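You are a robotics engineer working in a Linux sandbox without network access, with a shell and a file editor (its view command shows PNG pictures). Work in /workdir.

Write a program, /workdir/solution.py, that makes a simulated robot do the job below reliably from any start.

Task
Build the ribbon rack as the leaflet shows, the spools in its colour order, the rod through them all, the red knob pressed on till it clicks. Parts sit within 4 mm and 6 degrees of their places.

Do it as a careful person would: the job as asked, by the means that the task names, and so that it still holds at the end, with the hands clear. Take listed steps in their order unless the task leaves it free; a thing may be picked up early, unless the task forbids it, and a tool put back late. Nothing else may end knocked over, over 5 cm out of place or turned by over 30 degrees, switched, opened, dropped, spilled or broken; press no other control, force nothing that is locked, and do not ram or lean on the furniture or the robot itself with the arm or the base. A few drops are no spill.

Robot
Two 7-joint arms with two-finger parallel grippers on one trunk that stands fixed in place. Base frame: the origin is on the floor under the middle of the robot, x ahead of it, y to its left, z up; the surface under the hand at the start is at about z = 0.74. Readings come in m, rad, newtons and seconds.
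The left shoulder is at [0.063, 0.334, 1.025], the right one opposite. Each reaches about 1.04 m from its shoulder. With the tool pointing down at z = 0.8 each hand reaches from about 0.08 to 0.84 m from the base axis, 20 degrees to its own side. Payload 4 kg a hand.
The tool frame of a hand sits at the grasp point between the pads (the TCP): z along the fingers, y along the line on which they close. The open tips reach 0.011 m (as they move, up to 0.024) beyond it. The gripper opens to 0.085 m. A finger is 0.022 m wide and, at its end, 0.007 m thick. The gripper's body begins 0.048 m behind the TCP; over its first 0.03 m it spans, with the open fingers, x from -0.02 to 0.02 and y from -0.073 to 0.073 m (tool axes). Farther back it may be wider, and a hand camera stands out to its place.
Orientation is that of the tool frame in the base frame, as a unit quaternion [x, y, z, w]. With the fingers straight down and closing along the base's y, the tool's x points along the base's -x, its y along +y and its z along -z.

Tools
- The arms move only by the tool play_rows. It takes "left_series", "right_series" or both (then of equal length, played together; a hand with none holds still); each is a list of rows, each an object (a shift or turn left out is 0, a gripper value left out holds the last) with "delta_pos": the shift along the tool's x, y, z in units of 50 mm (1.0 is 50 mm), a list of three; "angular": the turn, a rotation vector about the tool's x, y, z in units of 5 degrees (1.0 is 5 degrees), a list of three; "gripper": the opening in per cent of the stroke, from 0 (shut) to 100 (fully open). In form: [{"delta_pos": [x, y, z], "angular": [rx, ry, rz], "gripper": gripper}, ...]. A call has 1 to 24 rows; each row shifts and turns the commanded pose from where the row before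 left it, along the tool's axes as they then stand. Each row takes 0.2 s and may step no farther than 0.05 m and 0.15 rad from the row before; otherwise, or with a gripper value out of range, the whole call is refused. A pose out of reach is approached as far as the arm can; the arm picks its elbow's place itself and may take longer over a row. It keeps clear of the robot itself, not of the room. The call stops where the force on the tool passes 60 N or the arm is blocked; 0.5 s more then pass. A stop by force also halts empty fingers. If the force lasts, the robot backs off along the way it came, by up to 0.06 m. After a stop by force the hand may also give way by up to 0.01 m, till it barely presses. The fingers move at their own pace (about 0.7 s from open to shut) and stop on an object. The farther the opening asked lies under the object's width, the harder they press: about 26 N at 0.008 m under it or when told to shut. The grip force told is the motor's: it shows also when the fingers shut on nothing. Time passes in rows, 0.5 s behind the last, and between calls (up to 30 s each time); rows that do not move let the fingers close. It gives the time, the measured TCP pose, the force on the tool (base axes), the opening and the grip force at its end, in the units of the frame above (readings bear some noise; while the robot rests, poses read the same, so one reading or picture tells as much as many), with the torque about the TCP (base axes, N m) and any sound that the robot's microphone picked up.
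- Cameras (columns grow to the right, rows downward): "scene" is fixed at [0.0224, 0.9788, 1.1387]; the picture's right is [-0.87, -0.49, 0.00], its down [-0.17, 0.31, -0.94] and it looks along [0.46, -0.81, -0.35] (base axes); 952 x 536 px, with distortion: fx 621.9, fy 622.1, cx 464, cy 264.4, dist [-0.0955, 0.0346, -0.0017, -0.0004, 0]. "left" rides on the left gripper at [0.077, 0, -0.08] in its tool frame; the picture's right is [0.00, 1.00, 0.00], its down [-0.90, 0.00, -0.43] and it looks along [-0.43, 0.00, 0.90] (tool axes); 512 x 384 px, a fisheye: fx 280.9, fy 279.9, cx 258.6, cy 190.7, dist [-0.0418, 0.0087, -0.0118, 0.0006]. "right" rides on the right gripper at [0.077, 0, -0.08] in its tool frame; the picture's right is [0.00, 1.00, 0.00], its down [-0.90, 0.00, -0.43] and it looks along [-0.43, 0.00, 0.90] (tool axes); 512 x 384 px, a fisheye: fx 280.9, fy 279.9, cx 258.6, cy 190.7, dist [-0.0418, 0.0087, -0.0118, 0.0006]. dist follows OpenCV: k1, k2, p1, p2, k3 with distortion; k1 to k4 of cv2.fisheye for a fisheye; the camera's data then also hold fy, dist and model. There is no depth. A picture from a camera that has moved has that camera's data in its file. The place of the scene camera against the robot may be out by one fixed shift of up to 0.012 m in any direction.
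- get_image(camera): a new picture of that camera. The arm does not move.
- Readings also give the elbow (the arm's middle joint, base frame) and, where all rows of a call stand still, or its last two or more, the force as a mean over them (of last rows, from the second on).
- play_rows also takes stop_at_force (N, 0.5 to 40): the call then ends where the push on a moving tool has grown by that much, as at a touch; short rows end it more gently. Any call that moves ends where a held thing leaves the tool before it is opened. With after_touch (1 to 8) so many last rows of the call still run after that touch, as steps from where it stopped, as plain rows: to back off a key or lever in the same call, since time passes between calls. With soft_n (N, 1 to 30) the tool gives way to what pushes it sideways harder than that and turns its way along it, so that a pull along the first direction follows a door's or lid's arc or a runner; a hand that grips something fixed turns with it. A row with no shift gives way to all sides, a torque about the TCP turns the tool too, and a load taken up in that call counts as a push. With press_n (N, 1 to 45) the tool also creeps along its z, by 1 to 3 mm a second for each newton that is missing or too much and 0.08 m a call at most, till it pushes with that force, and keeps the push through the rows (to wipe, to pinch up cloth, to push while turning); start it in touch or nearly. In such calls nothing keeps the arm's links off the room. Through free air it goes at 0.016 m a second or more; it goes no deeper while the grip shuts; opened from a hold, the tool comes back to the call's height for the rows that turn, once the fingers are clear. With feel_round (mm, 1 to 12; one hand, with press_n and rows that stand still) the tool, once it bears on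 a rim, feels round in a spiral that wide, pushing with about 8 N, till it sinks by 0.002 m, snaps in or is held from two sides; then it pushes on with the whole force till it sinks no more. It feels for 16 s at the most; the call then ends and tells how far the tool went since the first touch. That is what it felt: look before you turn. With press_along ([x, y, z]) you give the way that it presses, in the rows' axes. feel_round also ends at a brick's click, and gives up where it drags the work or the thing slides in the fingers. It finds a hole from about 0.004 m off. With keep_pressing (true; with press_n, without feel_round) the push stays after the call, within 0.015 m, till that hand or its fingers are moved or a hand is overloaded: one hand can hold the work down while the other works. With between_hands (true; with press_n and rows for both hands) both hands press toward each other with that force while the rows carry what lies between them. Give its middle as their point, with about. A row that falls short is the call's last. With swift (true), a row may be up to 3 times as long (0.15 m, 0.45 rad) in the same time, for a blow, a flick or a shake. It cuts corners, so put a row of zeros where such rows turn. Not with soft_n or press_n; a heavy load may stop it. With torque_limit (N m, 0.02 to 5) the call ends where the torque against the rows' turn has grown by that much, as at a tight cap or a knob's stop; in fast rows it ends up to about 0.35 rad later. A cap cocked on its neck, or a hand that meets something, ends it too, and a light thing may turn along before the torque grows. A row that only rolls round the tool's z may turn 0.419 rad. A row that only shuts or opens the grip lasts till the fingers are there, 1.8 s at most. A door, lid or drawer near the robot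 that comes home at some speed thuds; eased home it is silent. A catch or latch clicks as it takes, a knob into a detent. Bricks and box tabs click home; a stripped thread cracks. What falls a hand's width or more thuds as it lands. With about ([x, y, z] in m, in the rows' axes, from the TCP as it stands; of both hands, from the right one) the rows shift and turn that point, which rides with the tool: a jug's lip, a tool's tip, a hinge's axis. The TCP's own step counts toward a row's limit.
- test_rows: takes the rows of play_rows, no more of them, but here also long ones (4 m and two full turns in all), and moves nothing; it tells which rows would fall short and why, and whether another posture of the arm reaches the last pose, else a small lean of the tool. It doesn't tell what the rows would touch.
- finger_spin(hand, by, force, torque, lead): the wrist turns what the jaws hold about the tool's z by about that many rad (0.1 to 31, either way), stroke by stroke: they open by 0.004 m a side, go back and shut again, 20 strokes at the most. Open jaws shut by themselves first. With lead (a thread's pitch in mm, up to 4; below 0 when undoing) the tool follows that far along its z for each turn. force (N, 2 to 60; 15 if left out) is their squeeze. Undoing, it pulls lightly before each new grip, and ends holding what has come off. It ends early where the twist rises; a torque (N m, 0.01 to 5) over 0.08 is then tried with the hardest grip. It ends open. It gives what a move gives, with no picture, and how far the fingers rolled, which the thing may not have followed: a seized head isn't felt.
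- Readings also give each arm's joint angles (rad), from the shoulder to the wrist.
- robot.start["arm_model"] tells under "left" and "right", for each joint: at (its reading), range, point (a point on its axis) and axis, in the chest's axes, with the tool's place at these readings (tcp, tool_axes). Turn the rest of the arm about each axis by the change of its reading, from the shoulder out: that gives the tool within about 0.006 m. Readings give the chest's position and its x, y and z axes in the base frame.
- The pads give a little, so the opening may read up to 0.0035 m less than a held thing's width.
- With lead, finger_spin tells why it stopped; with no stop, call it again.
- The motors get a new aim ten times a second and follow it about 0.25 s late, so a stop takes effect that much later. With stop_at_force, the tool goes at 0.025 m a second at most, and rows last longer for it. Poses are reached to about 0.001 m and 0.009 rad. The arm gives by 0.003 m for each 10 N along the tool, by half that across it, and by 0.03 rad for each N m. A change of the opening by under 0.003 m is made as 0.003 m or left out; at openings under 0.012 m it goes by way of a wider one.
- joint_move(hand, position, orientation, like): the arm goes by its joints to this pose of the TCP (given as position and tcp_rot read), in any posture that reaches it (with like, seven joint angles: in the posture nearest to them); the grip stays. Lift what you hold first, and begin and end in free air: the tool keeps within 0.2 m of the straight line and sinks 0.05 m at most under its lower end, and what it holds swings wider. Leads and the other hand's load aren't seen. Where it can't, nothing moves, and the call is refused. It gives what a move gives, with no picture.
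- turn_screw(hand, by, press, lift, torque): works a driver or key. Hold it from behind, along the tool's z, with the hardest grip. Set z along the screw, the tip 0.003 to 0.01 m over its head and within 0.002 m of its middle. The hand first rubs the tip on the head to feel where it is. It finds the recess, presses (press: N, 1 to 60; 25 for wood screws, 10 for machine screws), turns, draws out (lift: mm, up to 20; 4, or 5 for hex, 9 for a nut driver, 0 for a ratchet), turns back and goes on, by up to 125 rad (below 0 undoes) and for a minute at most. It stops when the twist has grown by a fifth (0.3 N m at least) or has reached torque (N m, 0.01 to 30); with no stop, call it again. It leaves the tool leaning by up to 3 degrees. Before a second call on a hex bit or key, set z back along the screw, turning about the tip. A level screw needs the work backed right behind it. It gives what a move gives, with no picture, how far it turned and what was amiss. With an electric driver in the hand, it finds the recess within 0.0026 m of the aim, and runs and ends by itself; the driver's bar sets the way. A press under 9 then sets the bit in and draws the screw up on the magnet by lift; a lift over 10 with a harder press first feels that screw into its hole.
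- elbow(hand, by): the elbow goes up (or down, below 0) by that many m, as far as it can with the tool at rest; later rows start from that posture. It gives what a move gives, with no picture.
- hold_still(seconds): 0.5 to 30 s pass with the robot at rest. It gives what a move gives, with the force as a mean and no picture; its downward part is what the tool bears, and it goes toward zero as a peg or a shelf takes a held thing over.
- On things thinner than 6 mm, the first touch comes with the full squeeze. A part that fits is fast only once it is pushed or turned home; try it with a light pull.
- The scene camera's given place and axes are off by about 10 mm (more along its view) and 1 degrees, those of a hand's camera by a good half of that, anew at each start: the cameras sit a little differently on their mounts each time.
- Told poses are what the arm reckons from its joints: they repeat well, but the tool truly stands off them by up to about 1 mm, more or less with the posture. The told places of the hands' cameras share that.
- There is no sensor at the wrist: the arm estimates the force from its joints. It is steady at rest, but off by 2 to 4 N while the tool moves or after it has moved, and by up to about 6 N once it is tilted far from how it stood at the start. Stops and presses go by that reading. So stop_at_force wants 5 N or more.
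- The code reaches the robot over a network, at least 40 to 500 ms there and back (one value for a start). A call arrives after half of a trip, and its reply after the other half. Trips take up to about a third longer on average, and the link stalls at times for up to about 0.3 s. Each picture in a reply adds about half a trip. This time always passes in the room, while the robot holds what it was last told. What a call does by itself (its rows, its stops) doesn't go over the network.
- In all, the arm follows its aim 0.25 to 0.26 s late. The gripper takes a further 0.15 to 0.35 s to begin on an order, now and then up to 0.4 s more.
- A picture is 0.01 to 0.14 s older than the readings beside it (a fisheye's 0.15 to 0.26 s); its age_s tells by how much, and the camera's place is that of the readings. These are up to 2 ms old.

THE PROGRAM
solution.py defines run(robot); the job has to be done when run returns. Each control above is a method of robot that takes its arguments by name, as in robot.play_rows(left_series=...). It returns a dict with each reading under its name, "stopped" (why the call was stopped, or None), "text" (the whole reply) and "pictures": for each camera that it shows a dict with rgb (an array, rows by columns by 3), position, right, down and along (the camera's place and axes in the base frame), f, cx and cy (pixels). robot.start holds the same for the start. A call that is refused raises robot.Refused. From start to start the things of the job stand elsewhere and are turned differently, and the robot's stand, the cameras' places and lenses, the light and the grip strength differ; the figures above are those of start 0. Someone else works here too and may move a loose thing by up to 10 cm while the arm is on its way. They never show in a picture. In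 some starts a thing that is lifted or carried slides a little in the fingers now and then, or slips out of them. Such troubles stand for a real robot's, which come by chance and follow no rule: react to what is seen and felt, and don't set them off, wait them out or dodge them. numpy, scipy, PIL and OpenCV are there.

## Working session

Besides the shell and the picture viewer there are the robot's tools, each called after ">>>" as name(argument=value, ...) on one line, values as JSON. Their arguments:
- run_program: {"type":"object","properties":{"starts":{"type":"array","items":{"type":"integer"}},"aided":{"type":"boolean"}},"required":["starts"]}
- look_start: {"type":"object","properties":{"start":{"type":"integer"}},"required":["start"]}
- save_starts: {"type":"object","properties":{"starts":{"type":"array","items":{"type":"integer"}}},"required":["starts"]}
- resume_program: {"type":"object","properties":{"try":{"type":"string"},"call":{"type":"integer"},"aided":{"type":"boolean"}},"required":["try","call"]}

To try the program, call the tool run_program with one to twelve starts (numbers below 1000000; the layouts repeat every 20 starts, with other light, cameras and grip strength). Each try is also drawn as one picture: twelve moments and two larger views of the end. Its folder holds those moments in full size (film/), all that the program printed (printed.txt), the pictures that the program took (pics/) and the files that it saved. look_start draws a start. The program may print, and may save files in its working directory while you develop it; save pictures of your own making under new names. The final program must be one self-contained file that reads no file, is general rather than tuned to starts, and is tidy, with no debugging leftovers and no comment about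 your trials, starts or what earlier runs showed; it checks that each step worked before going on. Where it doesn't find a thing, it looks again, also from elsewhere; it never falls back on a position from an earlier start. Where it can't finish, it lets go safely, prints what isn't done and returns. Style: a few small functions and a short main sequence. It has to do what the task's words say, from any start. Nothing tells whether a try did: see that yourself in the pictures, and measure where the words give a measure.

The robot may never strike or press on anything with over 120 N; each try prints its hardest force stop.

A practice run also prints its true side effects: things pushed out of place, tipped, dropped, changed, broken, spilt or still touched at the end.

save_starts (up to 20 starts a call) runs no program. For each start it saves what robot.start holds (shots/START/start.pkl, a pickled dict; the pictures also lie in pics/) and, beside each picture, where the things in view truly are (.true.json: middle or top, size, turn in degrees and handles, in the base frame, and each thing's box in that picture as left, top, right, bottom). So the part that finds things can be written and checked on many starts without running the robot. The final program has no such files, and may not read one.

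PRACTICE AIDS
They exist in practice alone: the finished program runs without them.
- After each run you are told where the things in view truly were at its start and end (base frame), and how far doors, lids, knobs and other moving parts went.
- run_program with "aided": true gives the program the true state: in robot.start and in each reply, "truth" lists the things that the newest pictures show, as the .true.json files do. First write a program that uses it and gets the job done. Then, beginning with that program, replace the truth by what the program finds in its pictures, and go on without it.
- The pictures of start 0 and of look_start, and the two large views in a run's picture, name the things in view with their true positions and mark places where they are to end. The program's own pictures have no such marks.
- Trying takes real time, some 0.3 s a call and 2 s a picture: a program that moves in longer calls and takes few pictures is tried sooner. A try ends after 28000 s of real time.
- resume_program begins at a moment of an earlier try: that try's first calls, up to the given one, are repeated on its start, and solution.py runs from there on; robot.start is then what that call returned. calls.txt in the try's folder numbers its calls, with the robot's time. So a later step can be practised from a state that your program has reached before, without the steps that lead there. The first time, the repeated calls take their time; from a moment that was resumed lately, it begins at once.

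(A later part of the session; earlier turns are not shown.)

```bash
cd /workdir && cat src/c_vision.py src/d_hand.py
```

```text
# ---------------------------------------------------------------- seeing

# Hue, its half range, and the range of saturation, once the table is balanced to grey.
COLOURS = {"wood": (33, 7, 0.28, 0.72), "walnut": (18, 10, 0.2, 0.62), "red": (3, 9, 0.52, 1),
           "pink": (349, 17, 0.22, 0.7), "orange": (22, 7, 0.62, 1), "yellow": (47, 8, 0.5, 1),
           "green": (135, 30, 0.25, 1), "blue": (220, 18, 0.27, 1), "purple": (287, 31, 0.2, 1),
           "card": (36, 20, 0.08, 0.32)}


def sample(image, pixels):
    pixels = pixels.astype(np.float32)
    return cv2.remap(image, pixels[..., 0], pixels[..., 1], cv2.INTER_LINEAR)


class View:
    """One picture of a hand's fisheye camera, with the place that it was taken from."""

    def __init__(self, picture, correction, tool, width):
        axes = np.c_[picture["right"], picture["down"], picture["along"]]
        self.told = shift(*1000 * np.asarray(picture["position"]))
        self.told[:3, :3] = Rotation.from_matrix(axes).as_matrix()
        self.camera, self.tool = self.told @ correction, tool
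        self.gripper = [(gripper(round(width)), tool)]
        self.focal = np.array([picture["f"], picture["fy"]])
        self.centre = np.array([picture["cx"], picture["cy"]])
        self.lens = np.r_[np.asarray(picture["dist"])[3::-1], 1.0]
        rgb = np.asarray(picture["rgb"], np.float32) + 1
        flat = cv2.blur(rgb, (5, 5))[::4, ::4].reshape(-1, 3)
        grey = flat[(flat.min(axis=1) > np.maximum(50, 0.8 * flat.max(axis=1))) & (flat.max(axis=1) < 250)]
        cast = np.median(grey / grey.mean(axis=1, keepdims=True), axis=0) if len(grey) > 100 else 1.0
        self.rgb = rgb / np.float32(cast)
        self.hsv = cv2.cvtColor(cv2.GaussianBlur(self.rgb, (0, 0), 0.7), cv2.COLOR_RGB2HSV)
        self.table = np.float32((self.hsv[..., 1] < 0.15) & (self.hsv[..., 2] > 0.45 * np.percentile(self.hsv[..., 2], 80)))
        self.masks = {}

    def mask(self, colour):
        if colour not in self.masks:
            hue, saturation, value = self.hsv.transpose(2, 0, 1)
            middle, half, low, high = COLOURS[colour]
            found = (abs(wrap(hue - middle)) < half) & (saturation > low) & (saturation <= high)
            found &= value * saturation > 8
            self.masks[colour] = found.astype(np.float32)
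        return self.masks[colour]

    def pixels(self, points, camera=None):
        camera = self.camera if camera is None else camera
        local = (points - camera[:3, 3]) @ camera[:3, :3]
        angle = np.arctan2(np.linalg.norm(local[..., :2], axis=-1), local[..., 2])
        bent = angle * np.polyval(self.lens, np.minimum(angle, 1.15) ** 2)
        return unit(local[..., :2]) * bent[..., None] * self.focal + self.centre

    def shows(self, pixels):
        size = np.array(self.rgb.shape[1::-1])
        inside = np.all((pixels > 4) & (pixels < size - 5), axis=-1)
        return inside & (np.linalg.norm((pixels - self.centre) / self.focal, axis=-1) < 0.93)


def outline(view, camera, shape, pose, others):
    """The shape's edge points at which its colour is seen to end, their pixels and outward normals."""
    eye = camera[:3, 3]
    sight = unit((eye - pose[:3, 3]) @ pose[:3, :3] - shape.points)
    one, two = ((side * sight).sum(axis=1) for side in shape.sides)
    rounded = (shape.sides[0] * shape.sides[1]).sum(axis=1) > 0.9
    keep = np.where(rounded, one * two < 0, np.maximum(one, two) > 0.15)
    keep &= view.shows(view.pixels(carry(pose, shape.points), camera))
    points, tangents = carry(pose, shape.points[keep]), shape.tangents[keep] @ pose[:3, :3].T
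    distance = np.linalg.norm(points - eye, axis=1)
    step = unit(np.cross(points - eye, tangents)) * distance[:, None] / view.focal[0]
    rays = np.vstack([unit(points + k * step - eye) for k in (-2.5, -0.2, 0.2, 2.5)])
    things = [(shape, pose)] + others
    depths = np.vstack([np.full((1, len(rays)), 1e6)] + [s.depths(p, eye, rays) for s, p in things])
    first = depths.argmin(axis=0).reshape(4, -1)
    colours = np.array([""] + [colour for s, _ in things for colour in s.colours])[first]
    hidden = (first > len(shape.solids)) & (depths.min(axis=0).reshape(4, -1) < distance)
    rank = ((first > 0) & (first <= len(shape.solids))) * (1 + (colours == shape.colour))
    seen = (colours[0] == colours[1]) & (colours[1] != colours[2]) & (colours[2] == colours[3])
    seen &= (rank[1] != rank[2]) & ~hidden.any(axis=0)
    pixels = view.pixels(points, camera)
    normals = unit(view.pixels(points + 0.1 * tangents, camera) - pixels)[:, ::-1] * (1, -1)
    outward = view.pixels(points + np.sign(rank[1] - rank[2])[:, None] * step, camera) - pixels
    normals *= np.sign((normals * outward).sum(axis=1))[:, None]
    return shape.points[keep][seen], pixels[seen], normals[seen], np.where(rank[1] > rank[2], *colours[1:3])[seen]


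def find_edges(view, pixels, normals, colours, reach):
    """How many pixels along each normal its colour ends, and whether it does."""
    if not len(pixels):
        return np.zeros(0), np.zeros(0, bool)
    steps, rows = np.arange(-reach - 4, reach + 4.1, 0.5), np.arange(len(pixels))
    lines = pixels[:, None] + steps[:, None] * normals[:, None]
    inside = sum(sample(view.mask(colour), lines) * (colours == colour)[:, None] for colour in set(colours))
    light = 255 * (sample(view.rgb, lines) / 255) ** 2.2
    mirrored_in_pad = (colours == "card")[:, None] & (light[..., 1] < 0.5 * (light[..., 1] * inside).max(axis=1, keepdims=True))
    inside[mirrored_in_pad] = 0
    ending = -gaussian_filter1d(inside, 2.5, order=1, mode="nearest")
    rough = (ending * np.exp(-0.3 * (steps / reach) ** 2)).argmax(axis=1)
    beyond = steps - steps[rough, None]
    contrast = unit((light * (-np.sign(beyond) * (abs(beyond) < 2.6))[..., None]).sum(axis=1))
    contrast[colours == "wood"] = 1, 0, -1
    slope = -gaussian_filter1d((light * contrast[:, None]).sum(axis=2), 1.5, order=1, mode="nearest")
    peak = np.where(abs(beyond) <= 1.5, slope, -np.inf).argmax(axis=1).clip(1, len(steps) - 2)
    before, top, after = (slope[rows, peak + k] for k in (-1, 0, 1))
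    where = steps[peak] + (0.25 * (after - before) / np.maximum(2 * top - before - after, 1e-6)).clip(-0.5, 0.5)
    return where, (ending[rows, rough] > 0.09) & (top > 0.1) & (abs(where) <= reach)


def fit(model, spread, reaches):
    """Finds the parameters, near zero by their spread, that lay the model's outlines on the pictures' edges.

    model(parameters) lists (view, camera pose, shape, its pose, other shapes with their poses).
    Returns the parameters, and for each entry how many outline points matched and were expected.
    """
    spread = np.asarray(spread, float)
    x = np.zeros(len(spread))
    for reach in reaches:
        matches, expected = [], []
        for view, camera, shape, pose, others in model(x * spread):
            points, pixels, normals, colours = outline(view, camera, shape, pose, others)
            where, good = find_edges(view, pixels, normals, colours, reach)
            matches.append((points[good], (pixels + where[:, None] * normals)[good], normals[good]))
            expected.append(len(points))

        def misses(x):
            return [((view.pixels(carry(pose, points), camera) - edges) * normals).sum(axis=1)
                    for (view, camera, _, pose, _), (points, edges, normals) in zip(model(x * spread), matches)]

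        miss = np.concatenate(misses(x))
        slopes = np.array([(np.concatenate(misses(x + d)) - miss) / 1e-3 for d in 1e-3 * np.eye(len(x))])
        step = np.zeros(len(x))
        for scale in np.linspace(reach, max(0.4, reach / 5), 6):
            weights = 1 / (1 + ((miss + step @ slopes) / scale) ** 2) ** 2
            step = -np.linalg.solve((slopes * weights) @ slopes.T + np.eye(len(x)), (slopes * weights) @ miss + x)
        x = x + step
    return x * spread, np.array([(abs(miss) < 1.2).sum() for miss in misses(x)]), np.array(expected)


def refine(views, shape, pose, others, spread, reaches):
    """The shape's pose fitted to the pictures, the share of its outline found there, and how much of it is in sight."""
    x, matched, expected = fit(lambda x: [(v, v.camera, shape, nudged(pose, x), others + v.gripper) for v in views],
                               spread, reaches)
    return nudged(pose, x), matched.sum() / max(expected.sum(), 20), expected.sum()


def spread_of(patch):
    """The middle of a patch and the direction of its length."""
    x, y, width, height = cv2.boundingRect(patch.view(np.uint8))
    m = cv2.moments(np.uint8(patch[y:y + height + 1, x:x + width + 1]), True)
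    angle = np.degrees(np.arctan2(2 * m["mu11"], m["mu20"] - m["mu02"])) / 2
    return np.array([m["m10"], m["m01"]]) / max(m["m00"], 1) + (x, y), angle


class Plan:
    """A picture laid out over the table at one pixel to the mm, marked where it shows a shape's colours
    and no known thing accounts for them."""
    SIZE = 600
    BARE, COLOUR, CARD, HIDDEN = range(4)
    WORTH = np.array([[0, 0, 0, 0], [-1, 1, -1, 0], [-0.5, -0.5, 0.5, 0]])

    def __init__(self, view, spot, shape, others):
        self.shape, self.eye, self.origin = shape, view.camera[:3, 3], np.r_[spot[:2] - self.SIZE / 2, DECK]
        ys, xs = np.indices((self.SIZE, self.SIZE), np.float32)[:, ::4, ::4]
        points = self.origin + np.dstack([xs + 1.5, ys + 1.5, 0 * xs])
        (fingers, tool), pixels = view.gripper[0], view.pixels(points)
        free = np.isinf(fingers.depths(tool, self.eye, unit(points.reshape(-1, 3) - self.eye))).all(axis=0)
        seen = view.shows(pixels) & free.reshape(xs.shape)
        front_edge = np.cumsum((seen * (sample(view.table, pixels) - 0.4)).sum(axis=0)).argmin()
        seen[:, :front_edge + 3] = False
        unseen = np.kron(~seen, np.ones((4, 4), np.uint8))
        shadows = [(other.colours, self.shadow(pose, other)) for other, pose in others]
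        self.marks = np.uint8(sum((shadow for _, shadow in shadows), unseen) > 0) * self.HIDDEN
        for mark, colour in enumerate(dict.fromkeys(shape.colours), self.COLOUR):
            known = cv2.dilate(sum((shadow for colours, shadow in shadows if colour in colours), unseen), np.ones((7, 7))) > 0
            self.marks[known & (self.marks == self.BARE)] = self.HIDDEN
            self.marks[~known & (sample(view.mask(colour), cv2.resize(pixels, known.shape)) > 0.5)] = mark

    def shadow(self, pose, shape=None):
        shape, image = shape or self.shape, np.zeros((self.SIZE, self.SIZE), np.uint8)
        for i in np.argsort(-np.linalg.norm(carry(pose, shape.middles) - self.eye, axis=1)):
            rays = carry(pose, shape.solids[i]) - self.eye
            flat = self.eye - self.origin + rays * (DECK - self.eye[2]) / np.minimum(rays[:, 2:], -5)
            mark = self.COLOUR if shape.colours[i] == shape.colour else self.CARD
            cv2.fillConvexPoly(image, cv2.convexHull(np.int32(8 * flat[:, :2])), mark, shift=3)
        return image

    def tally(self, pose):
        """How many pixels of each mark lie where the shape, at this pose, would have each of its own."""
        shadow = self.shadow(pose)
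        x, y, width, height = cv2.boundingRect(shadow)
        window = np.s_[y:y + height, x:x + width]
        return np.bincount((4 * shadow[window] + self.marks[window]).ravel(), minlength=12).reshape(3, 4)

    def guesses(self, rests):
        """Poses in which the shape would lie over the largest patches of its colour."""
        mask = cv2.morphologyEx(np.uint8(self.marks == self.COLOUR), cv2.MORPH_OPEN, np.ones((3, 3)))
        _, labels, stats, _ = cv2.connectedComponentsWithStats(cv2.morphologyEx(mask, cv2.MORPH_CLOSE, np.ones((7, 7))))
        patches = [spread_of(labels == i) for i in np.argsort(-stats[:, 4])[1:5] if stats[i, 4] > 50]
        for (middle, length), rest, yaw in itertools.product(patches, rests, range(0, 360, 90 if self.shape.radius > 100 else 18)):
            place = self.origin[:2] + middle
            for _ in range(3):
                pose = shift(*place, BOARD - carry(rest, self.shape.corners)[:, 2].min()) @ turn(z=length + yaw) @ rest
                place = place + 0.9 * (middle - spread_of(self.shadow(pose) == self.COLOUR)[0]).clip(-60, 60)
            yield from (shift(*(self.eye - pose[:3, 3]) * share) @ pose for share in (0, 0.08, 0.16))


def search(views, spot, shape, rests, others, guesses=()):
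    """The pose in which the shape best fits the pictures, and the share of its outline that was found there."""
    plans = [Plan(view, spot, shape, others) for view in views]
    arms = np.array([np.linalg.norm(np.delete(shape.corners, axis, 1), axis=1).max() for axis in range(3)])
    options = {"initial_simplex": np.vstack([np.zeros(6), np.diag(np.r_[5, 5, 5, np.degrees(6 / arms)])]), "maxfev": 200}

    def loss(x, pose):
        return -(Plan.WORTH * sum(plan.tally(pose @ nudge(x)) for plan in plans)).sum()

    guesses = sorted([*guesses, *(pose for plan in plans for pose in plan.guesses(rests))], key=lambda g: loss(np.zeros(6), g))
    found = [(None, 0)]
    while guesses and len(found) < 6 and found[-1][1] < 0.88:
        first = guesses[0]
        guesses = [g for g in guesses if np.linalg.norm((g - first)[:3, 3]) > 25 or abs(g[:3, 1] @ first[:3, 1]) < 0.9
                   or shape.radius > 100 and g[:3, 0] @ first[:3, 0] < 0.7]
        pose = first @ nudge(minimize(loss, np.zeros(6), (first,), "Nelder-Mead", options=options).x)
        pose, share, _ = refine(views, shape, pose, others, (3, 3, 3, 8, 8, 8), (5, 3, 2, 2))
        tally = sum(plan.tally(pose) for plan in plans)[Plan.COLOUR]
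        log('   cand', shape.colour, share, tally, pose)
        found.append((pose, share * (tally[Plan.COLOUR] > 50 + 0.1 * tally[:Plan.HIDDEN].sum())))
    return max(found, key=lambda f: f[1])


# ---------------------------------------------------------------- moving

class Trouble(Exception):
    """A step did not turn out as it should."""


class Hand:
    """One arm with its gripper and camera."""

    def __init__(self, robot, side, readings):
        self.robot, self.side, self.readings = robot, side, readings
        self.sign = 1 if side == "left" else -1
        self.shoulder = np.array([62.0, 334.0 * self.sign, 1025.0])
        self.correction = np.eye(4)
        self.aim = self.pose
        self.load, self.heard_click = None, False

    @property
    def pose(self):
        pose = shift(*1000 * np.asarray(self.readings[self.side + "_position"]))
        pose[:3, :3] = Rotation.from_quat(self.readings[self.side + "_tcp_rot"]).as_matrix()
        return pose

    @property
    def position(self):
        return self.pose[:3, 3]

    @property
    def width(self):
        return 1000 * self.readings[self.side + "_grip_width"]

    @property
    def force(self):
        return np.asarray(self.readings[self.side + "_contact_force"])

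    def span(self, tool):
        """How far from the shoulder the wrist would be with the tool at this pose."""
        return np.linalg.norm(carry(tool, (0, 0, -310)) - self.shoulder)

    def bearing(self, tool):
        return np.degrees(np.arctan2(*(tool[:3, 3] - self.shoulder)[1::-1]))

    def twist(self, tool):
        """About how far the wrist would be turned from the middle of its range."""
        return wrap(stance(tool)[1] - self.bearing(tool) - 180)

    def reaches(self, tool):
        return 250 < self.span(tool) < 720 and abs(self.twist(tool)) < 158

    def eased(self, tool):
        """The pose, leant as far as it takes for the arm to reach it with ease."""
        across = unit(np.cross(tool[:3, 3] - self.shoulder, UP))
        for _ in range(20):
            excess = self.span(tool) - np.clip(self.span(tool), 290, 700)
            tool = nudged(tool, np.r_[0, 0, 0, 2 * across * np.sign(excess)])
        return tool

    def look(self):
        picture = self.robot.get_image(camera=self.side)["pictures"][self.side]
        return View(picture, self.correction, self.pose, self.width)

    def look_from(self, tool):
        self.travel(self.eased(tool))
        return self.look()

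    def play(self, poses, opening=None, **options):
        """Goes through the poses, one to a row. Returns whether a touch that was asked for stopped it."""
        for first in range(0, len(poses), 24):
            rows = []
            for pose in poses[first:first + 24]:
                step, self.aim = offset(self.aim, pose).round(5), pose
                rows.append({"delta_pos": (step[:3] / 50).tolist(), "angular": (step[3:] / 5).tolist()})
            if opening is not None:
                rows[0]["gripper"] = float(np.clip(opening / 0.85, 0, 100))
            try:
                self.readings.update(self.robot.play_rows(**{self.side + "_series": rows}, **options))
            except self.robot.Refused as refusal:
                self.aim = self.pose
                raise Trouble(str(refusal)) from refusal
            self.heard_click = bool(re.search("heard:.*(snap|click)", self.readings["text"]))
            stop = self.readings["stopped"] or ""
            if stop or "press_n" in options:
                self.aim = self.pose if "measured one" in stop else shift(*self.position - self.aim[:3, 3]) @ self.aim
            if self.load and (self.width < self.load.grasp.width - 3.5 or "left the tool" in stop):
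                self.load.lose(self.pose @ self.load.grip)
                self.grip(self.load.grasp.width + 4)
                raise Trouble("it slipped out of the fingers")
            if stop and not options:
                raise Trouble(stop)
            if stop:
                return True
        return False

    def grip(self, opening):
        self.load = None
        self.play([self.aim], opening)

    def slide(self, by, pace=30.0, **options):
        """Shifts the tool without turning it, which keeps its orientation exactly."""
        count = max(1, int(np.ceil(np.linalg.norm(by) / pace)))
        return self.play([shift(*np.asarray(by) * (i + 1) / count) @ self.aim for i in range(count)], **options)

    def feel(self, by, force=7.0):
        """Shifts the tool slowly till it touches something."""
        return self.slide(by, 2.5 if np.linalg.norm(by) < 40 else 5.0, stop_at_force=force)

    def settle(self, position, within=0.3):
        for slack in np.linspace(1, 2, 6):
            miss = position - self.position
            if np.linalg.norm(miss) < slack * within:
                return
            self.slide(miss * (1 if np.linalg.norm(miss) > 1 else 0.7), 15)
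            if np.linalg.norm(position - self.position) > 4:
                raise Trouble(f"the {self.side} hand is held up")

    def move(self, target, opening=None, extra_turn=0.0):
        """Goes straight to a pose. The wrist turns the way that keeps it clear of its stops."""
        for extra in (extra_turn, 0.0):
            self.aim = shift(*self.position - self.aim[:3, 3]) @ self.aim
            start, end = (np.r_[t[:3, 3], stance(t)[0], self.bearing(t) + 180 + self.twist(t)] for t in (self.aim, target))
            start[6] -= extra
            way, tilt, spin = map(np.linalg.norm, np.split(end - start, [3, 6]))
            steps = np.linspace(start, end, int(max(way / (25 if self.load else 40), (tilt + spin) / 8)) + 2)[1:]
            self.play([shift(*s[:3]) @ turn(*s[3:6]) @ pointing_down((0, 0, 0), s[6]) for s in steps], opening)
            miss = offset(target, self.pose)
            if np.linalg.norm(miss[:3]) < 3 and np.linalg.norm(miss[3:]) < 2:
                return
        raise Trouble(f"the {self.side} hand did not get where it should")

    def cruising(self, tool):
        """The pose, raised till the hand and its load clear everything on the table."""
        under = carry(tool @ self.load.grip, self.load.shape.corners) if self.load else carry(tool, [(0, 0, 24)])
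        return shift(z=max(0, CLEAR - min(under[:, 2].min(), carry(tool, whole_hand(85).corners)[:, 2].min()))) @ tool

    def rise(self):
        height = self.cruising(self.pose)[2, 3] - self.position[2]
        if height > 3:
            self.slide(height * UP, 20)

    def travel(self, target):
        """Goes over everything on the table to this pose, or to a point above it. Empty fingers open."""
        if np.linalg.norm(offset(self.cruising(target), self.pose)) > 3 or not self.load and self.width < 80:
            self.rise()
            self.move(self.cruising(target), None if self.load else 85)

    def align(self, target, within):
        """Goes to a pose, and comes at it anew till it is turned right to within these angles about x, y and z."""
        self.move(target)
        for slack in np.linspace(1, 2, 12):
            miss = offset(target, self.pose)
            if np.all(abs(target[:3, :3] @ miss[3:]) < slack * np.asarray(within)):
                return
            self.aim = target @ nudge(0.3 * miss)
            self.play([target @ turn(z=1.5), target])

    def close_on(self, target, width):
        """Feels its way in along the fingers and closes them. Returns how far short of the target it stayed."""
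        along, opening = target[:3, 2], self.width
        self.settle(target[:3, 3] - 42 * along, 0.5)
        if self.feel(target[:3, 3] - self.position):
            self.slide((fingertip(opening) - fingertip(width) - 1.5) * along)
        short = (target[:3, 3] - self.position) @ along
        if short < 10:
            self.grip(0)
        log('gripped', self.side, self.width, offset(target, self.pose))
        if not -2 < self.width - width < 2.5:
            self.grip(opening)
            self.slide(-60 * along, 15)
            raise Trouble("the fingers did not close on it")
        return short

    def let_go(self):
        self.grip(self.width + 8)
        self.slide(-60 * self.aim[:3, 2], 15)

    def unwind(self, position):
        """Turns the wrist to the middle of its range, going by its joint's own reading."""
        twist = -self.sign * np.degrees(self.readings[self.side + "_joint angles"][6])
        self.move(pointing_down(position, 180), 85, 360 * round((self.twist(self.aim) - twist) / 360))
```

```bash
cd /workdir && cat src/e_task.py src/f_fetch.py
```

```text
# ---------------------------------------------------------------- knowing where things are

FLAT = (5, 5, 0.03, 0.03, 0.03, 4)


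class Part:
    def __init__(self, name, shape, hand, place):
        self.name, self.shape, self.hand, self.place = name, shape, hand, place
        self.kind = KINDS[name.split()[-1]]
        self.pose = self.last = self.grasp = self.grip = None
        self.holder, self.misses, self.done = [], [], False

    def lose(self, last):
        self.pose, self.last, self.done = None, last, False


class Bench:
    """The two hands, the base and the parts."""

    def __init__(self, robot):
        readings = dict(robot.start)
        self.hands = self.right, self.left = right, left = Hand(robot, "right", readings), Hand(robot, "left", readings)
        self.base = shift(490, 80, DECK)
        self.ends = [Part(f"{side} end", END, left, shift(0, y, 26)) for side, y in (("right", -96), ("left", 96))]
        spools = [Part(f"{colour} spool", SPOOLS[colour], right, shift(0, 72.5 - 29 * i, 29.5)) for i, colour in enumerate(ORDER)]
        bars = [Part(f"{side} bar", BAR, left, shift(x, 0, 19)) for side, x in (("far", 49), ("near", -49))]
        self.rod, self.knob = Part("rod", ROD, left, shift(0, 4, 29.5)), Part("knob", KNOB, right, shift(0, -115, 29.5))
        self.parts = self.ends + spools + bars + [self.rod, self.knob]
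        self.kit = self.parts + [Part("spare spool", SPARE, right, None)]

    def to_do(self):
        return [part for part in self.parts if not part.done]

    def other(self, hand):
        return self.right if hand is self.left else self.left

    def nearer(self, spot):
        return self.left if spot[1] > self.base[1, 3] else self.right

    def bearer(self, part):
        return next((hand for hand in self.hands if hand.load is part), None)

    def where(self, part):
        if self.bearer(part):
            return self.bearer(part).pose @ part.grip
        return self.base @ part.place if part.done else part.pose

    def astray(self, part):
        """How far the part is from its place, in the rack's axes."""
        return offset(self.base @ part.place, self.where(part))

    def things(self, *but):
        things = [(p.shape, self.where(p)) for p in self.kit if p not in but and p.pose is not None]
        things += [(gripper(round(hand.width)), hand.pose) for hand in self.hands if hand.load]
        return things + ([] if BASE in but else [(BASE, self.base)])

    def unthread(self, hand):
        """Draws a rod or knob that the hand holds on the rack's axis clear along it."""
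        if hand.load in (self.rod, self.knob):
            x, y, z = self.astray(hand.load)[:3]
            way = (240 if hand.load is self.rod else 30) - hand.sign * y
            if np.hypot(x, z) < 10 and way > 0:
                hand.slide(way * hand.sign * self.base[:3, 1], 8)

    def park(self, hand, work=None):
        """Takes a hand out of the way of the rack, and of the place where the other one is to work."""
        self.unthread(hand)
        y = max(hand.sign * self.base[1, 3], -np.inf if work is None else hand.sign * work[1])
        hand.travel(hand.eased(pointing_down((490, hand.sign * (round(y, -1) + 300), TABLE + 250), 180)))


def spot_base(bench, view):
    """Where the base roughly is, by one picture."""
    pose, _ = search([view], bench.base[:3, 3], BASE, [UPRIGHT], bench.things(BASE, *(p for p in bench.parts if p.done)))
    if pose is None:
        raise Trouble("the base is nowhere to be seen")
    sight = pose[:3, 3] - view.camera[:3, 3]
    return level(shift(*sight * (DECK - pose[2, 3]) / sight[2]) @ pose, 180)


def calibrate(bench, hand):
    """Finds the base, and from several pictures of it how the hand's camera really sits."""
    views = [hand.look()]
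    bench.base = base = spot_base(bench, views[0])
    bench.park(bench.other(hand))
    for yaw, x, y, z in ((180, 0, -70 * hand.sign, 170), (110, -20, -30, 150), (180, -60, 50 * hand.sign, 75), (270, 40, 0, 130), (270, -60, 40, 150)):
        hand.move(hand.eased(pointing_down(base[:3, 3] + (x, y, z), yaw)))
        views.append(hand.look())

    def model(x):
        return [(v, shift(*x[12 + 3 * i:15 + 3 * i]) @ v.told @ nudge(x), BASE, nudged(base, x[6:]), v.gripper)
                for i, v in enumerate(views)]

    x, matched, expected = fit(model, [6, 6, 6, 0.7, 0.7, 0.7, 9, 9, 0.05, 0.05, 0.05, 3] + [0.3] * 3 * len(views),
                               (25, 20, 12, 6, 3, 2, 2))
    log('calib', hand.side, x[:6], matched, expected - matched, nudged(base, x[6:]))
    bench.park(hand)
    if np.any(matched < 0.7 * expected):
        raise Trouble("the pictures of the base do not agree")
    hand.correction, bench.base = nudge(x), level(nudged(base, x[6:]))


def sight_base(bench, view):
    """Finds the base anew. Returns how far it has moved."""
    before = bench.base
    pose, share, _ = refine([view], BASE, before, bench.things(BASE), FLAT, (12, 6, 3, 2, 2))
    log('base', share, _, offset(before, pose)[[0, 1, 5]], pose)
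    if share < 0.8:
        bench.base = spot_base(bench, view)
        for reaches in ((25, 20, 12, 6), (12, 6, 3, 2, 2)):
            bench.base, again, _ = refine([view], BASE, bench.base, bench.things(BASE), FLAT, reaches)
        log('TROUBLE? base again', again, _, bench.base)
        pose, share = (bench.base, again) if again > share + 0.05 else (pose, share)
    bench.base = level(pose)
    if share < 0.6:
        raise Trouble("the base cannot be made out")
    return np.linalg.norm((pose - before)[:3, 3])


def still_there(bench, part, views):
    """False if the pictures show that the part is not where it should be."""
    if part.pose is None or bench.bearer(part):
        return True
    pose, share, in_sight = refine(views, part.shape, bench.where(part), bench.things(part), (2, 2, 0.2, 1, 1, 2), (5, 3, 2))
    miss = offset(bench.where(part), pose)
    log('   check', part.name, len(views), share, in_sight, miss)
    return in_sight < 30 or share > 0.4 and np.linalg.norm(miss[:3]) < 4 and np.linalg.norm(miss[3:]) < 6


def identify(bench, part, views, spot):
    pose, share = search(views, spot, part.shape, part.kind.rests, bench.things(), [part.last])
    log('identify', part.name, share, pose, None if pose is None else pose[:3, 1])
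    if share < 0.5:
        return
    if part.kind.round:
        pose = pose @ turn(y=np.degrees(np.arctan2(pose[2, 0], pose[2, 2])))
    sunk = BOARD - part.kind.holder[:, 2].min() - pose[2, 3]
    if abs(pose[2, 1]) < 0.15 and abs(sunk) < 6:
        holder, stored = Shape("grey", [part.kind.holder]), shift(z=sunk) @ level(pose)
        for _ in range(2):
            stored, as_stored, _ = refine(views, part.shape, stored, bench.things() + [(holder, stored)], FLAT, (5, 2))
        log('   stored?', as_stored, stored)
        if as_stored > share - 0.15:
            pose, part.holder = level(stored), [(holder, stored)]
    part.pose = pose


def survey(bench, spot, sought=None):
    """Looks at a spot on the table from three sides, and takes note of what is and is not there."""
    hand = bench.nearer(spot)
    bench.park(bench.other(hand), spot - (0, 60 * hand.sign, 0))
    views = [hand.look_from(pointing_down((spot[0] + x, spot[1] + hand.sign * y, TABLE + z), 180) @ turn(x=-hand.sign * lean))
             for x, y, z, lean in ((-35, -120, 190, 0), (60, 20, 190, 0), (-35, 170, 160, 15))]
    for part in bench.kit:
        if not still_there(bench, part, views):
            log('TROUBLE? moved', part.name, 'TRUTH')
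            part.lose(bench.where(part))
    for part in bench.kit:
        if part.pose is None and not bench.bearer(part) and (part is sought or np.linalg.norm((part.last[:3, 3] - spot)[:2]) < 250):
            identify(bench, part, views, spot)


def find(bench, part):
    """Looks for the part where it was last, then farther and farther off."""
    last = part.last[:3, 3]
    spots = [bench.base[:3, 3] + (x, y, 0) for x in (-110, 50) for y in (-420, -210, 0, 210, 420)]
    for spot in sorted([last] + spots, key=lambda spot: np.linalg.norm(spot - last)):
        survey(bench, spot, part)
        if part.pose is not None:
            return
    raise Trouble("it is nowhere to be seen")


def find_bore(bench, knob):
    """Looks closely at one face of the knob to tell which way its bore points."""
    hand = bench.nearer(knob.pose[:3, 3])
    bench.park(bench.other(hand), knob.pose[:3, 3])
    lookouts = [pointing_down(knob.pose[:3, 3], heading(knob.pose) + yaw, 20) @ shift(z=-110) for yaw in (90, 270)]
    view = hand.look_from(min(lookouts, key=lambda tool: abs(hand.twist(tool))))
    pose = refine([view], KNOB, knob.pose, bench.things(knob), FLAT, (6, 3, 2))[0]
    face = 12 * np.sign(between(pose, view.camera)[1, 3])
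    middle, rim = (sample(view.hsv, view.pixels(carry(pose, lathe((face, r))))[None])[..., 2].mean() for r in (2.5, 9))
    log('bore', face, middle / rim, pose, pose[:3, 1])
    if (middle < 0.75 * rim) != (face > 0):
        knob.pose = knob.pose @ ABOUT_FACE


def overlook(bench, hand):
    return hand.look_from(bench.base @ pointing_down((-50, 125 * hand.sign, 150), 180))


def inspect(bench, hand):
    """Checks where the rack stands, and that what has been fitted sits in its place."""
    bench.park(bench.other(hand))
    view = overlook(bench, hand)
    if sight_base(bench, view) > 5:
        view = overlook(bench, hand)
        sight_base(bench, view)
    if not all(still_there(bench, part, [view]) for part in bench.parts if part.done):
        log('TROUBLE? doubt')
        survey(bench, bench.base[:3, 3] + (0, 10 * hand.sign, 0))


# ---------------------------------------------------------------- getting hold of a part

def offering(hand):
    """The pose in which a hand holds a part out, upright, for the other one."""
    return shift(430, 30, TABLE + 180) @ turn(x=-90 * hand.sign) @ pointing_down((0, 0, 0), 180)


def ready(hand, part, grasp):
    return hand is part.hand and any(grasp is hold for hold in part.kind.holds)


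def can_offer(hand, part, grasp):
    return hand is not part.hand and (offering(hand) @ np.linalg.inv(grasp.pose))[2, 2] > 0.9


def strain(hand, tool, width, slack, obstacles):
    """How awkward it is for the hand to close its fingers by this slack at this pose."""
    if slant(tool) > 50 or not hand.reaches(tool) or not hand.reaches(hand.cruising(tool @ shift(z=-75))):
        return np.inf
    shape, pose = whole_hand(width + slack), tool @ shift(z=fingertip(width) - fingertip(width + slack) - 3)
    room = [clearance(shape, pose, *thing) for thing in obstacles] + [carry(pose, shape.corners)[:, 2].min() - TABLE]
    return slant(tool) + abs(hand.twist(tool)) / 20 + 6 * np.clip(3 - np.array(room), 0, 15).sum()


def choose_grasp(bench, part):
    """The easiest way to take the part: ready to fit, else to be handed over, else to be laid down elsewhere."""
    obstacles = bench.things(part) + [holder for other in bench.kit for holder in other.holder]
    helper, options = bench.bearer(part), []
    if helper:
        obstacles.append((whole_hand(round(helper.width)), helper.pose))
    for hand, grasp in itertools.product(bench.hands, part.kind.holds + part.kind.lifts):
        if ready(hand, part, grasp):
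            detour = min(70, strain(hand, bench.base @ part.place @ grasp.pose, grasp.width, 0, []))
        else:
            detour = np.inf if helper else 80 if can_offer(hand, part, grasp) else 130
        for twin, slack in itertools.product(part.kind.twins, (16, 7)) if detour < np.inf else ():
            tool = part.pose @ twin @ grasp.pose
            cost = detour - slack + strain(hand, tool, grasp.width, slack, obstacles)
            cost += 25 * sum(np.linalg.norm(offset(tool, miss)) < 20 for miss in part.misses)
            options.append((cost, hand, part.pose @ twin, grasp, slack))
    cost, hand, part.pose, grasp, slack = min(options, key=lambda option: option[0])
    log('grasp', part.name, cost, hand.side, ready(hand, part, grasp), slack, *stance(part.pose @ grasp.pose), grasp.pose[:3, 3])
    if cost == np.inf:
        part.lose(part.pose)
        raise Trouble("it is out of reach")
    return hand, grasp, slack


def sight(bench, hand, part):
    pose, share, _ = refine([hand.look()], part.shape, part.pose, bench.things(part), FLAT, (12, 8, 5, 3, 2))
    log('pick', part.name, share, _, offset(part.pose, pose)[[0, 1, 2, 5]], pose)
    if share < 0.5:
        part.lose(part.pose)
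        raise Trouble("it is not where it was")
    part.pose = pose


def take(bench, part):
    """Takes the part from where it lies, or from the other hand."""
    helper = bench.bearer(part)
    hand, grasp, slack = choose_grasp(bench, part)
    if not helper:
        bench.park(bench.other(hand), part.pose[:3, 3])
    hand.travel(part.pose @ grasp.pose @ shift(z=-75))
    sight(bench, hand, part)
    hand.move(part.pose @ grasp.pose @ shift(z=-45), grasp.width + slack)
    try:
        sight(bench, hand, part)
        short = hand.close_on(part.pose @ grasp.pose, grasp.width)
    except Trouble:
        part.misses.append(hand.aim @ shift(z=55))
        part.lose(part.last if part.pose is None else part.pose)
        hand.slide(-30 * hand.aim[:3, 2])
        raise
    if helper:
        helper.let_go()
        bench.park(helper)
    hand.load, part.grasp, part.grip = part, grasp, shift(z=short) @ np.linalg.inv(grasp.pose)


def offer(bench, hand):
    """Turns the held part upright for the other hand."""
    part, pose = hand.load, offering(hand)
    bench.park(part.hand, pose[:3, 3])
    hand.travel(pointing_down(pose[:3, 3], 180))
    hand.move(pose)
    part.pose = bench.where(part)


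def lay_down(bench, hand):
    """Sets the held part on the table in front of the rack, where both hands reach it."""
    part = hand.load
    for each in (bench.other(hand), hand):
        bench.park(each)
    poses = [shift(*bench.base[:2, 3] - (140, 0), TABLE - carry(rest, part.shape.corners)[:, 2].min()) @ rest @ twin
             for rest in part.kind.rests for twin in part.kind.twins]
    tool = min((pose @ np.linalg.inv(part.grip) for pose in poses), key=lambda t: slant(t) + abs(hand.twist(t)) / 10)
    hand.travel(tool)
    hand.feel(tool[:3, 3] - hand.position)
    part.lose(bench.where(part))
    hand.let_go()


def fetch(bench, part):
    """Gets the part into the hand that is to fit it, held the right way."""
    for _ in range(6):
        hand = bench.bearer(part)
        if not hand:
            if part.pose is None:
                find(bench, part)
            if part is bench.knob:
                find_bore(bench, part)
            take(bench, part)
        elif part.pose is not None and ready(hand, part, part.grasp):
            return
        elif part.pose is not None and can_offer(hand, part, part.grasp):
            offer(bench, hand)
            take(bench, part)
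        else:
            lay_down(bench, hand)
    raise Trouble("it cannot be taken the right way")
```

```bash
cd /workdir && cat src/g_steps.py dev.py st.sh
```

```text
# ---------------------------------------------------------------- the steps

def tool_for(bench, part, away):
    return bench.base @ shift(*away) @ part.place @ np.linalg.inv(part.grip)


def convey(bench, part, away):
    """Carries the held part to so far from its place, with a look at how it hangs before it is lowered."""
    hand = part.hand
    bench.unthread(hand)
    hand.travel(tool_for(bench, part, away))
    view, tries = hand.look(), []
    for z, pitch in itertools.product((0, 10, 20, 28), (0, -10, 10)):
        def model(x, grip=shift(z=z) @ turn(y=pitch) @ part.grip):
            return [(view, view.camera, part.shape, hand.pose @ nudge(x) @ grip, bench.things(part))]
        x, matched, expected = fit(model, IN_HAND, (12, 8, 5, 3, 2))
        tries.append((matched[0] / max(expected[0], 20), between(hand.pose, model(x)[0][3])))
        log('   hang', part.name, z, pitch, matched, expected, x)
        if tries[-1][0] > 0.75:
            break
    part.grip = max(tries, key=lambda t: t[0])[1]
    hand.move(tool_for(bench, part, away))


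IN_HAND = [3, 0.6, 3, 0.3, 4, 1]


def measure(bench, part, *lookouts):
    """Finds how the part sits in the fingers. Returns where the rack stands in the same pictures."""
    hand, helper = part.hand, bench.other(part.hand)
    views = [hand.look()] + [helper.look_from(bench.base @ lookout) for lookout in lookouts]
    ends = [end for end in bench.ends if end.done]
    around, tool = bench.things(part, BASE, *ends), hand.pose

    def model(x):
        base = nudged(bench.base, x[6:])
        pieces = [(part.shape, tool @ nudge(x) @ part.grip), (BASE, base)] + [(END, base @ end.place) for end in ends]
        return [(view, shift(*x[12 + 3 * k:15 + 3 * k]) @ view.camera, *piece, pieces[:i] + pieces[i + 1:] + around + view.gripper)
                for i, piece in enumerate(pieces) for k, view in enumerate(views)]

    x, matched, expected = fit(model, [*IN_HAND, *FLAT, 0, 0, 0] + [0.7, 0.7, 0.5] * len(lookouts), (12, 8, 5, 3, 2, 2))
    log('measure', part.name, x[:6], x[[6, 7, 11]], matched, expected, offset(part.grasp.pose @ nudge(x) @ part.grip, np.eye(4)))
    count = len(views)
    if matched[:count].sum() < 0.45 * expected[:count].sum():
        part.lose(bench.where(part))
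        raise Trouble("it has shifted in the fingers")
    part.grip = nudge(x) @ part.grip
    if matched[count:].sum() < 0.5 * expected[count:].sum() - 20 or np.linalg.norm(x[6:8]) > 5:
        raise Trouble("the base is not where it was")
    return level(nudged(bench.base, x[6:]))


def bring(bench, part, away, point=(0, 0, 0)):
    """Shifts the held part till this point of it lies so far from its place."""
    hand = part.hand
    hand.settle(hand.position + carry(bench.base @ shift(*away) @ part.place, point) - carry(bench.where(part), point))


def lower(bench, part, clear):
    """Lowers the part into its place by feel, lining it up once more at the height where it just clears the rack."""
    hand = part.hand
    if hand.feel((clear - bench.astray(part)[2]) * UP):
        raise Trouble("it touched too early")
    bring(bench, part, (0, 0, clear))
    hand.feel(-(clear + 3) * UP)
    log('down', part.name, bench.astray(part))
    if bench.astray(part)[2] > 5:
        hand.play([hand.aim] * 2, press_n=8, feel_round=3)
        log('felt round', part.name, bench.astray(part))
    if bench.astray(part)[2] > 5:
        raise Trouble("it did not go in")
    part.done = True
    hand.let_go()


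def seat_end(bench, end):
    convey(bench, end, (0, 150 - end.place[1, 3], 45))
    bench.base = measure(bench, end, pointing_down((-20, -50, 150), 180))
    bench.park(bench.right, (bench.base @ end.place)[:3, 3])
    end.hand.move(tool_for(bench, end, (0, 0, 55)))
    end.hand.align(tool_for(bench, end, (-22, 0, 40)), (0.4, 0.4, 0.3))
    if sight_base(bench, end.hand.look()) > 3:
        raise Trouble("the base is not where it was")
    bring(bench, end, (0, 0, 40))
    lower(bench, end, 16)


def seat_spool(bench, spool):
    convey(bench, spool, (0, 0, 70))
    measure(bench, spool)
    spool.hand.align(tool_for(bench, spool, (0, 0, 70)), (1, 1, 1))
    lower(bench, spool, 25)


def seat_bar(bench, bar):
    convey(bench, bar, (0, 0, 65))
    bench.base = measure(bench, bar, pointing_down((bar.place[0, 3] + 30, -170, 150), 180))
    bar.hand.align(tool_for(bench, bar, (0, 0, 45)), (0.3, 1, 0.15))
    lower(bench, bar, 26)


def thread_rod(bench, rod):
    """Pushes the rod through in stages, while the other hand watches that the rack is not dragged along."""
    hand = rod.hand
    convey(bench, rod, (0, 250, 20))
    bench.base = measure(bench, rod, pointing_down((75, 70, 110), 160), pointing_down((-50, 70, 120), 160))
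    view = overlook(bench, bench.right)
    hand.align(tool_for(bench, rod, (0, 240, 0)), (0.2, 2, 0.2))
    bring(bench, rod, (0, 224, 0), (0, -121, 0))
    along = bench.base[:3, 1]
    sight_base(bench, view)
    for y in (204, 180, 150, 120, 90, 60, 35, 14, 0):
        stop = hand.feel(along * (y - bench.astray(rod)[1]))
        log('rod', stop, bench.astray(rod))
        if sight_base(bench, bench.right.look()) > 5 or bench.astray(rod)[1] > y + 4:
            raise Trouble("it does not go through")
    rod.done = True
    hand.let_go()


def squeeze(bench, anchor, step):
    """Moves the knob one step along the rod, whose head is held where it is. Returns the force between the hands."""
    along = bench.base[:3, 1]
    bench.right.slide(step * along)
    bench.left.slide((anchor - bench.left.position) @ along * along)
    return (bench.left.force - bench.right.force) @ along / 2


def snap_on(bench, knob):
    """Presses the knob on till it clicks, and tries it with a light pull."""
    bench.base = measure(bench, knob)
    knob.hand.align(tool_for(bench, knob, (0, -30, 0)), (1, 1, 1))
    bring(bench, knob, (0, -22, 0), (0, 12, 0))
    anchor, clicked, force = bench.left.position, False, 0
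    knob.hand.feel(21 * bench.base[:3, 1])
    for _ in range(25):
        if clicked or force > 32 or bench.astray(knob)[1] > 8:
            break
        force = squeeze(bench, anchor, 2)
        clicked = any(hand.heard_click for hand in bench.hands)
    log('pressed', clicked, force, bench.astray(knob), bench.where(knob))
    for _ in range(25):
        force = squeeze(bench, anchor, -3)
        log('   pull', force, bench.astray(knob)[1], (bench.left.position - anchor)[1])
        if bench.astray(knob)[1] < -12:
            break
        if clicked and force < -5:
            return squeeze(bench, anchor, 3)
    raise Trouble("it did not click on")


def press_knob(bench, knob):
    convey(bench, knob, (0, -32, 0))
    head = tool_for(bench, bench.rod, (0, 0, 0))
    bench.left.travel(head @ shift(z=-75))
    bench.left.move(head @ shift(z=-45), 42)
    bench.left.close_on(head, bench.rod.grasp.width)
    try:
        snap_on(bench, knob)
    finally:
        bench.left.let_go()
    knob.done = True
    knob.hand.let_go()


STEPS = {"end": seat_end, "spool": seat_spool, "bar": seat_bar, "rod": thread_rod, "knob": press_knob}


def fit_part(bench, part):
    inspect(bench, bench.other(part.hand) if part.hand.load else part.hand)
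    if part is bench.to_do()[0] or bench.bearer(part):
        fetch(bench, part)
        STEPS[part.name.split()[-1]](bench, part)
        inspect(bench, part.hand)


def persist(step, *arguments, tries=6):
    for left in reversed(range(tries)):
        try:
            return step(*arguments)
        except Trouble as trouble:
            log('TROUBLE', step.__name__, getattr(arguments[-1], 'name', ''), trouble, 'TRUTH')
            if not left:
                raise


def prepare(bench):
    for hand in bench.hands:
        persist(hand.unwind, (490, 80 + 290 * hand.sign, TABLE + 320))
    for hand in bench.hands:
        persist(calibrate, bench, hand)
    for part in bench.kit:
        part.last = shift(-35, 300 * part.hand.sign) @ bench.base


def clear_hands(bench):
    for hand in bench.hands:
        if hand.load:
            lay_down(bench, hand)
        bench.park(hand)


def run(robot):
    bench = Bench(robot)
    try:
        prepare(bench)
        for _ in range(2 * len(bench.parts)):
            if bench.to_do():
                persist(fit_part, bench, bench.to_do()[0])
    except Trouble as trouble:
        print("Stopped:", trouble)
    with contextlib.suppress(Trouble):
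        persist(clear_hands, bench)
    if bench.to_do():
        print("Not fitted:", ", ".join(part.name for part in bench.to_do()))
    log('VERDICT', *[hand.look() and '' for hand in bench.hands])


# ---- DEV ONLY
import pickle as _pk, traceback as _tb
_S = {'truth': [], 'n': 0, 'shots': [], 'last': {}, 'f': None, 'first': [], 'heard': []}
def _fmt(a):
    if isinstance(a, np.ndarray) and a.shape == (4, 4):
        s = '<%.1f %.1f %.1f h%.2f>' % (*a[:3, 3], heading(a))
        T = [t for t in _S['truth'] if 'board' not in t['name']]
        if T:
            t = min(T, key=lambda t: np.linalg.norm(np.array(t['centre']) * 1000 - a[:3, 3]))
            s += '{%s %s y%s t%s}' % (t['name'][:9], [round(c * 1000) for c in t['centre']], t['yaw'], t['tilt'])
        return s
    if isinstance(a, np.ndarray): return '[' + ' '.join('%g' % v for v in np.round(a.astype(float), 2).ravel()) + ']'
    if isinstance(a, (float, np.floating)): return '%.2f' % a
    return str(a)
def _short(t): return '%s %s y%s t%s' % (t['name'].replace('ribbon ', '')[:11], [round(c * 1000) for c in t['centre']], t['yaw'], t['tilt'])
def _changes():
    """things that are neither where first seen nor on the rack"""
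    out = []
    for t in _S['truth']:
        if not any(f['name'] == t['name'] and np.linalg.norm(np.subtract(f['centre'], t['centre'])) < 0.006 for f in _S['first']):
            if 'base' in t['name'] or not _err(t) < 3.5: out.append(_short(t))
    return '; '.join(out)
def _err(t):
    b = _S.get('base')
    if b is None: return 999
    B = shift(*np.array(b['centre'][:2]) * 1000, 754) @ turn(z=wrap(b['yaw'] + 90, 180))
    p = carry(np.linalg.inv(B), np.array(t['centre']) * 1000); n = t['name']
    G = {'rack end': [(0, 96, 26), (0, -96, 26)], 'guide bar': [(49, 0, 19), (-49, 0, 19)], 'spool rod': [(0, 4.5, 29.5)], 'red end knob': [(0, -114.5, 29.5)]}
    G.update({c + ' ribbon spool': [(0, 72.5 - 29 * i, 29.5)] for i, c in enumerate(ORDER)})
    return min([np.linalg.norm(p - g) for g in G.get(n, [])] + [999])
def log(*a):
    a = ['|' + _changes() if isinstance(x, str) and x == 'TRUTH' else x for x in a]
    if isinstance(a[0], str) and a[0] == 'VERDICT':
        a += [_S['last']['clock'], _S['heard']] + ['%s:%.1f' % (t['name'][:3], _err(t)) for t in _S['truth'] if _err(t) < 999] + ['|' + _changes()]
    _S['f'].write('#%d p%d ' % (_S['n'], len(_S['shots']) - 1) + ' '.join(_fmt(x) for x in a) + '\n'); _S['f'].flush()
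def _note(r):
    if r.get('truth'):
        _S['truth'] = r['truth']; known = {f['name'] for f in _S['first']}
        _S['first'] += [t for t in r['truth'] if t['name'] not in known]
        _S['base'] = next((t for t in r['truth'] if 'base' in t['name']), _S.get('base'))
class _Proxy:
    def __init__(s, r):
        s.r = r; s.start = r.start; s.Refused = r.Refused; _S['last'].update(r.start); s.c = open('trace.txt', 'w'); _note(r.start)
    def __getattr__(s, name):
        def call(**k):
            r = getattr(s.r, name)(**k); _S['n'] += 1
            _note(r)
            _S['heard'] += [l[7:] + str(_S['n']) for l in r['text'].split('\n') if l.startswith('heard')]
            if name == 'get_image':
                _S['shots'].append((k['camera'], r, dict(_S['last'], pictures=None, arm_model=None)))
                s.c.write('%d picture p%d %s\n' % (_S['n'], len(_S['shots']) - 1, k['camera']))
            else:
                _S['last'].update(r); h = k.get('hand') or ('left' if 'left_series' in k else 'right')
                extra = [l for l in r['text'].split('\n') if not l.startswith(('clock', 'left_', 'right_', 'chest', 'left joints', 'right joints'))]
                s.c.write('%d t%s %s %s %s F%s w%s %s %s\n' % (_S['n'], r['clock'], h[0], _fmt(np.array(r[h + '_position']) * 1000), r[h + '_tcp_rot'], r[h + '_contact_force'], r[h + '_grip_width'], {a: b for a, b in k.items() if 'series' not in a} or '', extra or ''))
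            s.c.flush(); return r
        return call
_run = run
def run(robot):
    _S['f'] = open('log.txt', 'w')
    try: _run(_Proxy(robot))
    except Exception: log(_tb.format_exc()); print('CRASH')
    finally: _pk.dump(_S['shots'], open('shots.pkl', 'wb'))
for d in runs/$1*; do echo "== $d"; grep -a -e TROUBLE -e 'GAVE UP' -e VERDICT -e Error -e 'felt round' -e ' |' $2 $d/log.txt | cut -c1-${W:-260}; done
```

```bash
cd /workdir && ls runs | tail -5; grep -a 'hang' runs/016_start12/log.txt | grep -e bar -e rod -e knob | cut -c1-130 | head -60; df -h . | tail -1
```

```text
015_start14
015_start2
015_start4
015_start9
016_start12
#359 p90    hang far bar 0 0 [149] [207] [-0.2 0.2 -3.26 0.1 0.02 0.18]
#359 p90    hang far bar 0 -10 [106] [158] [1.74 0.41 -0.18 -0.04 4.5 0.46]
#359 p90    hang far bar 0 10 [237] [269] [0.75 0.25 0.09 -0.04 -3.2 -0.02]
#393 p100    hang near bar 0 0 [149] [204] [-0.04 0.33 0.63 -0.07 -1.25 0.19]
#393 p100    hang near bar 0 -10 [142] [194] [-0.03 0.31 -0.15 -0.04 5.8 0.3]
#393 p100    hang near bar 0 10 [250] [273] [1.16 0.46 3.27 -0.12 -4.73 -0.08]
#428 p107    hang rod 0 0 [19] [33] [-0.73 0.09 -0.42 -0.01 0.04 -0.22]
#428 p107    hang rod 0 -10 [11] [100] [1.44 0.09 0.37 0.01 1.24 0.75]
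#428 p107    hang rod 0 10 [9] [10] [-2.22 -0.05 -1.52 0 -1.04 -0.01]
#428 p107    hang rod 10 0 [24] [39] [-4.43 0.1 -2.58 -0.02 -1.78 -0.23]
#428 p107    hang rod 10 -10 [10] [94] [-2.17 -0.04 -1.56 0.01 -2.35 0.77]
#428 p107    hang rod 10 10 [8] [15] [-5.57 0.06 -3.61 -0.01 -4.27 0]
#428 p107    hang rod 20 0 [17] [89] [-6.18 0.16 -4.03 -0.03 -7.36 -0.32]
#428 p107    hang rod 20 -10 [12] [86] [-4.85 0.15 -3.13 -0.01 -5.56 0.66]
#428 p107    hang rod 20 10 [7] [40] [-7.72 -0.02 -4.81 0.03 -8.73 0.74]
#428 p107    hang rod 28 0 [16] [81] [-0.33 -0.11 -1.15 0.01 -3.98 -0.23]
#428 p107    hang rod 28 -10 [14] [95] [0.04 0.08 0.16 -0.02 0.78 -0.26]
#428 p107    hang rod 28 10 [2] [113] [0.24 -0.08 0.42 0.02 0.48 0.03]
#478 p126    hang knob 0 0 [47] [48] [-0.62 0.01 0.74 -0 2.16 0.01]
/dev/vda        252G  3.5G   78G   5% /
```

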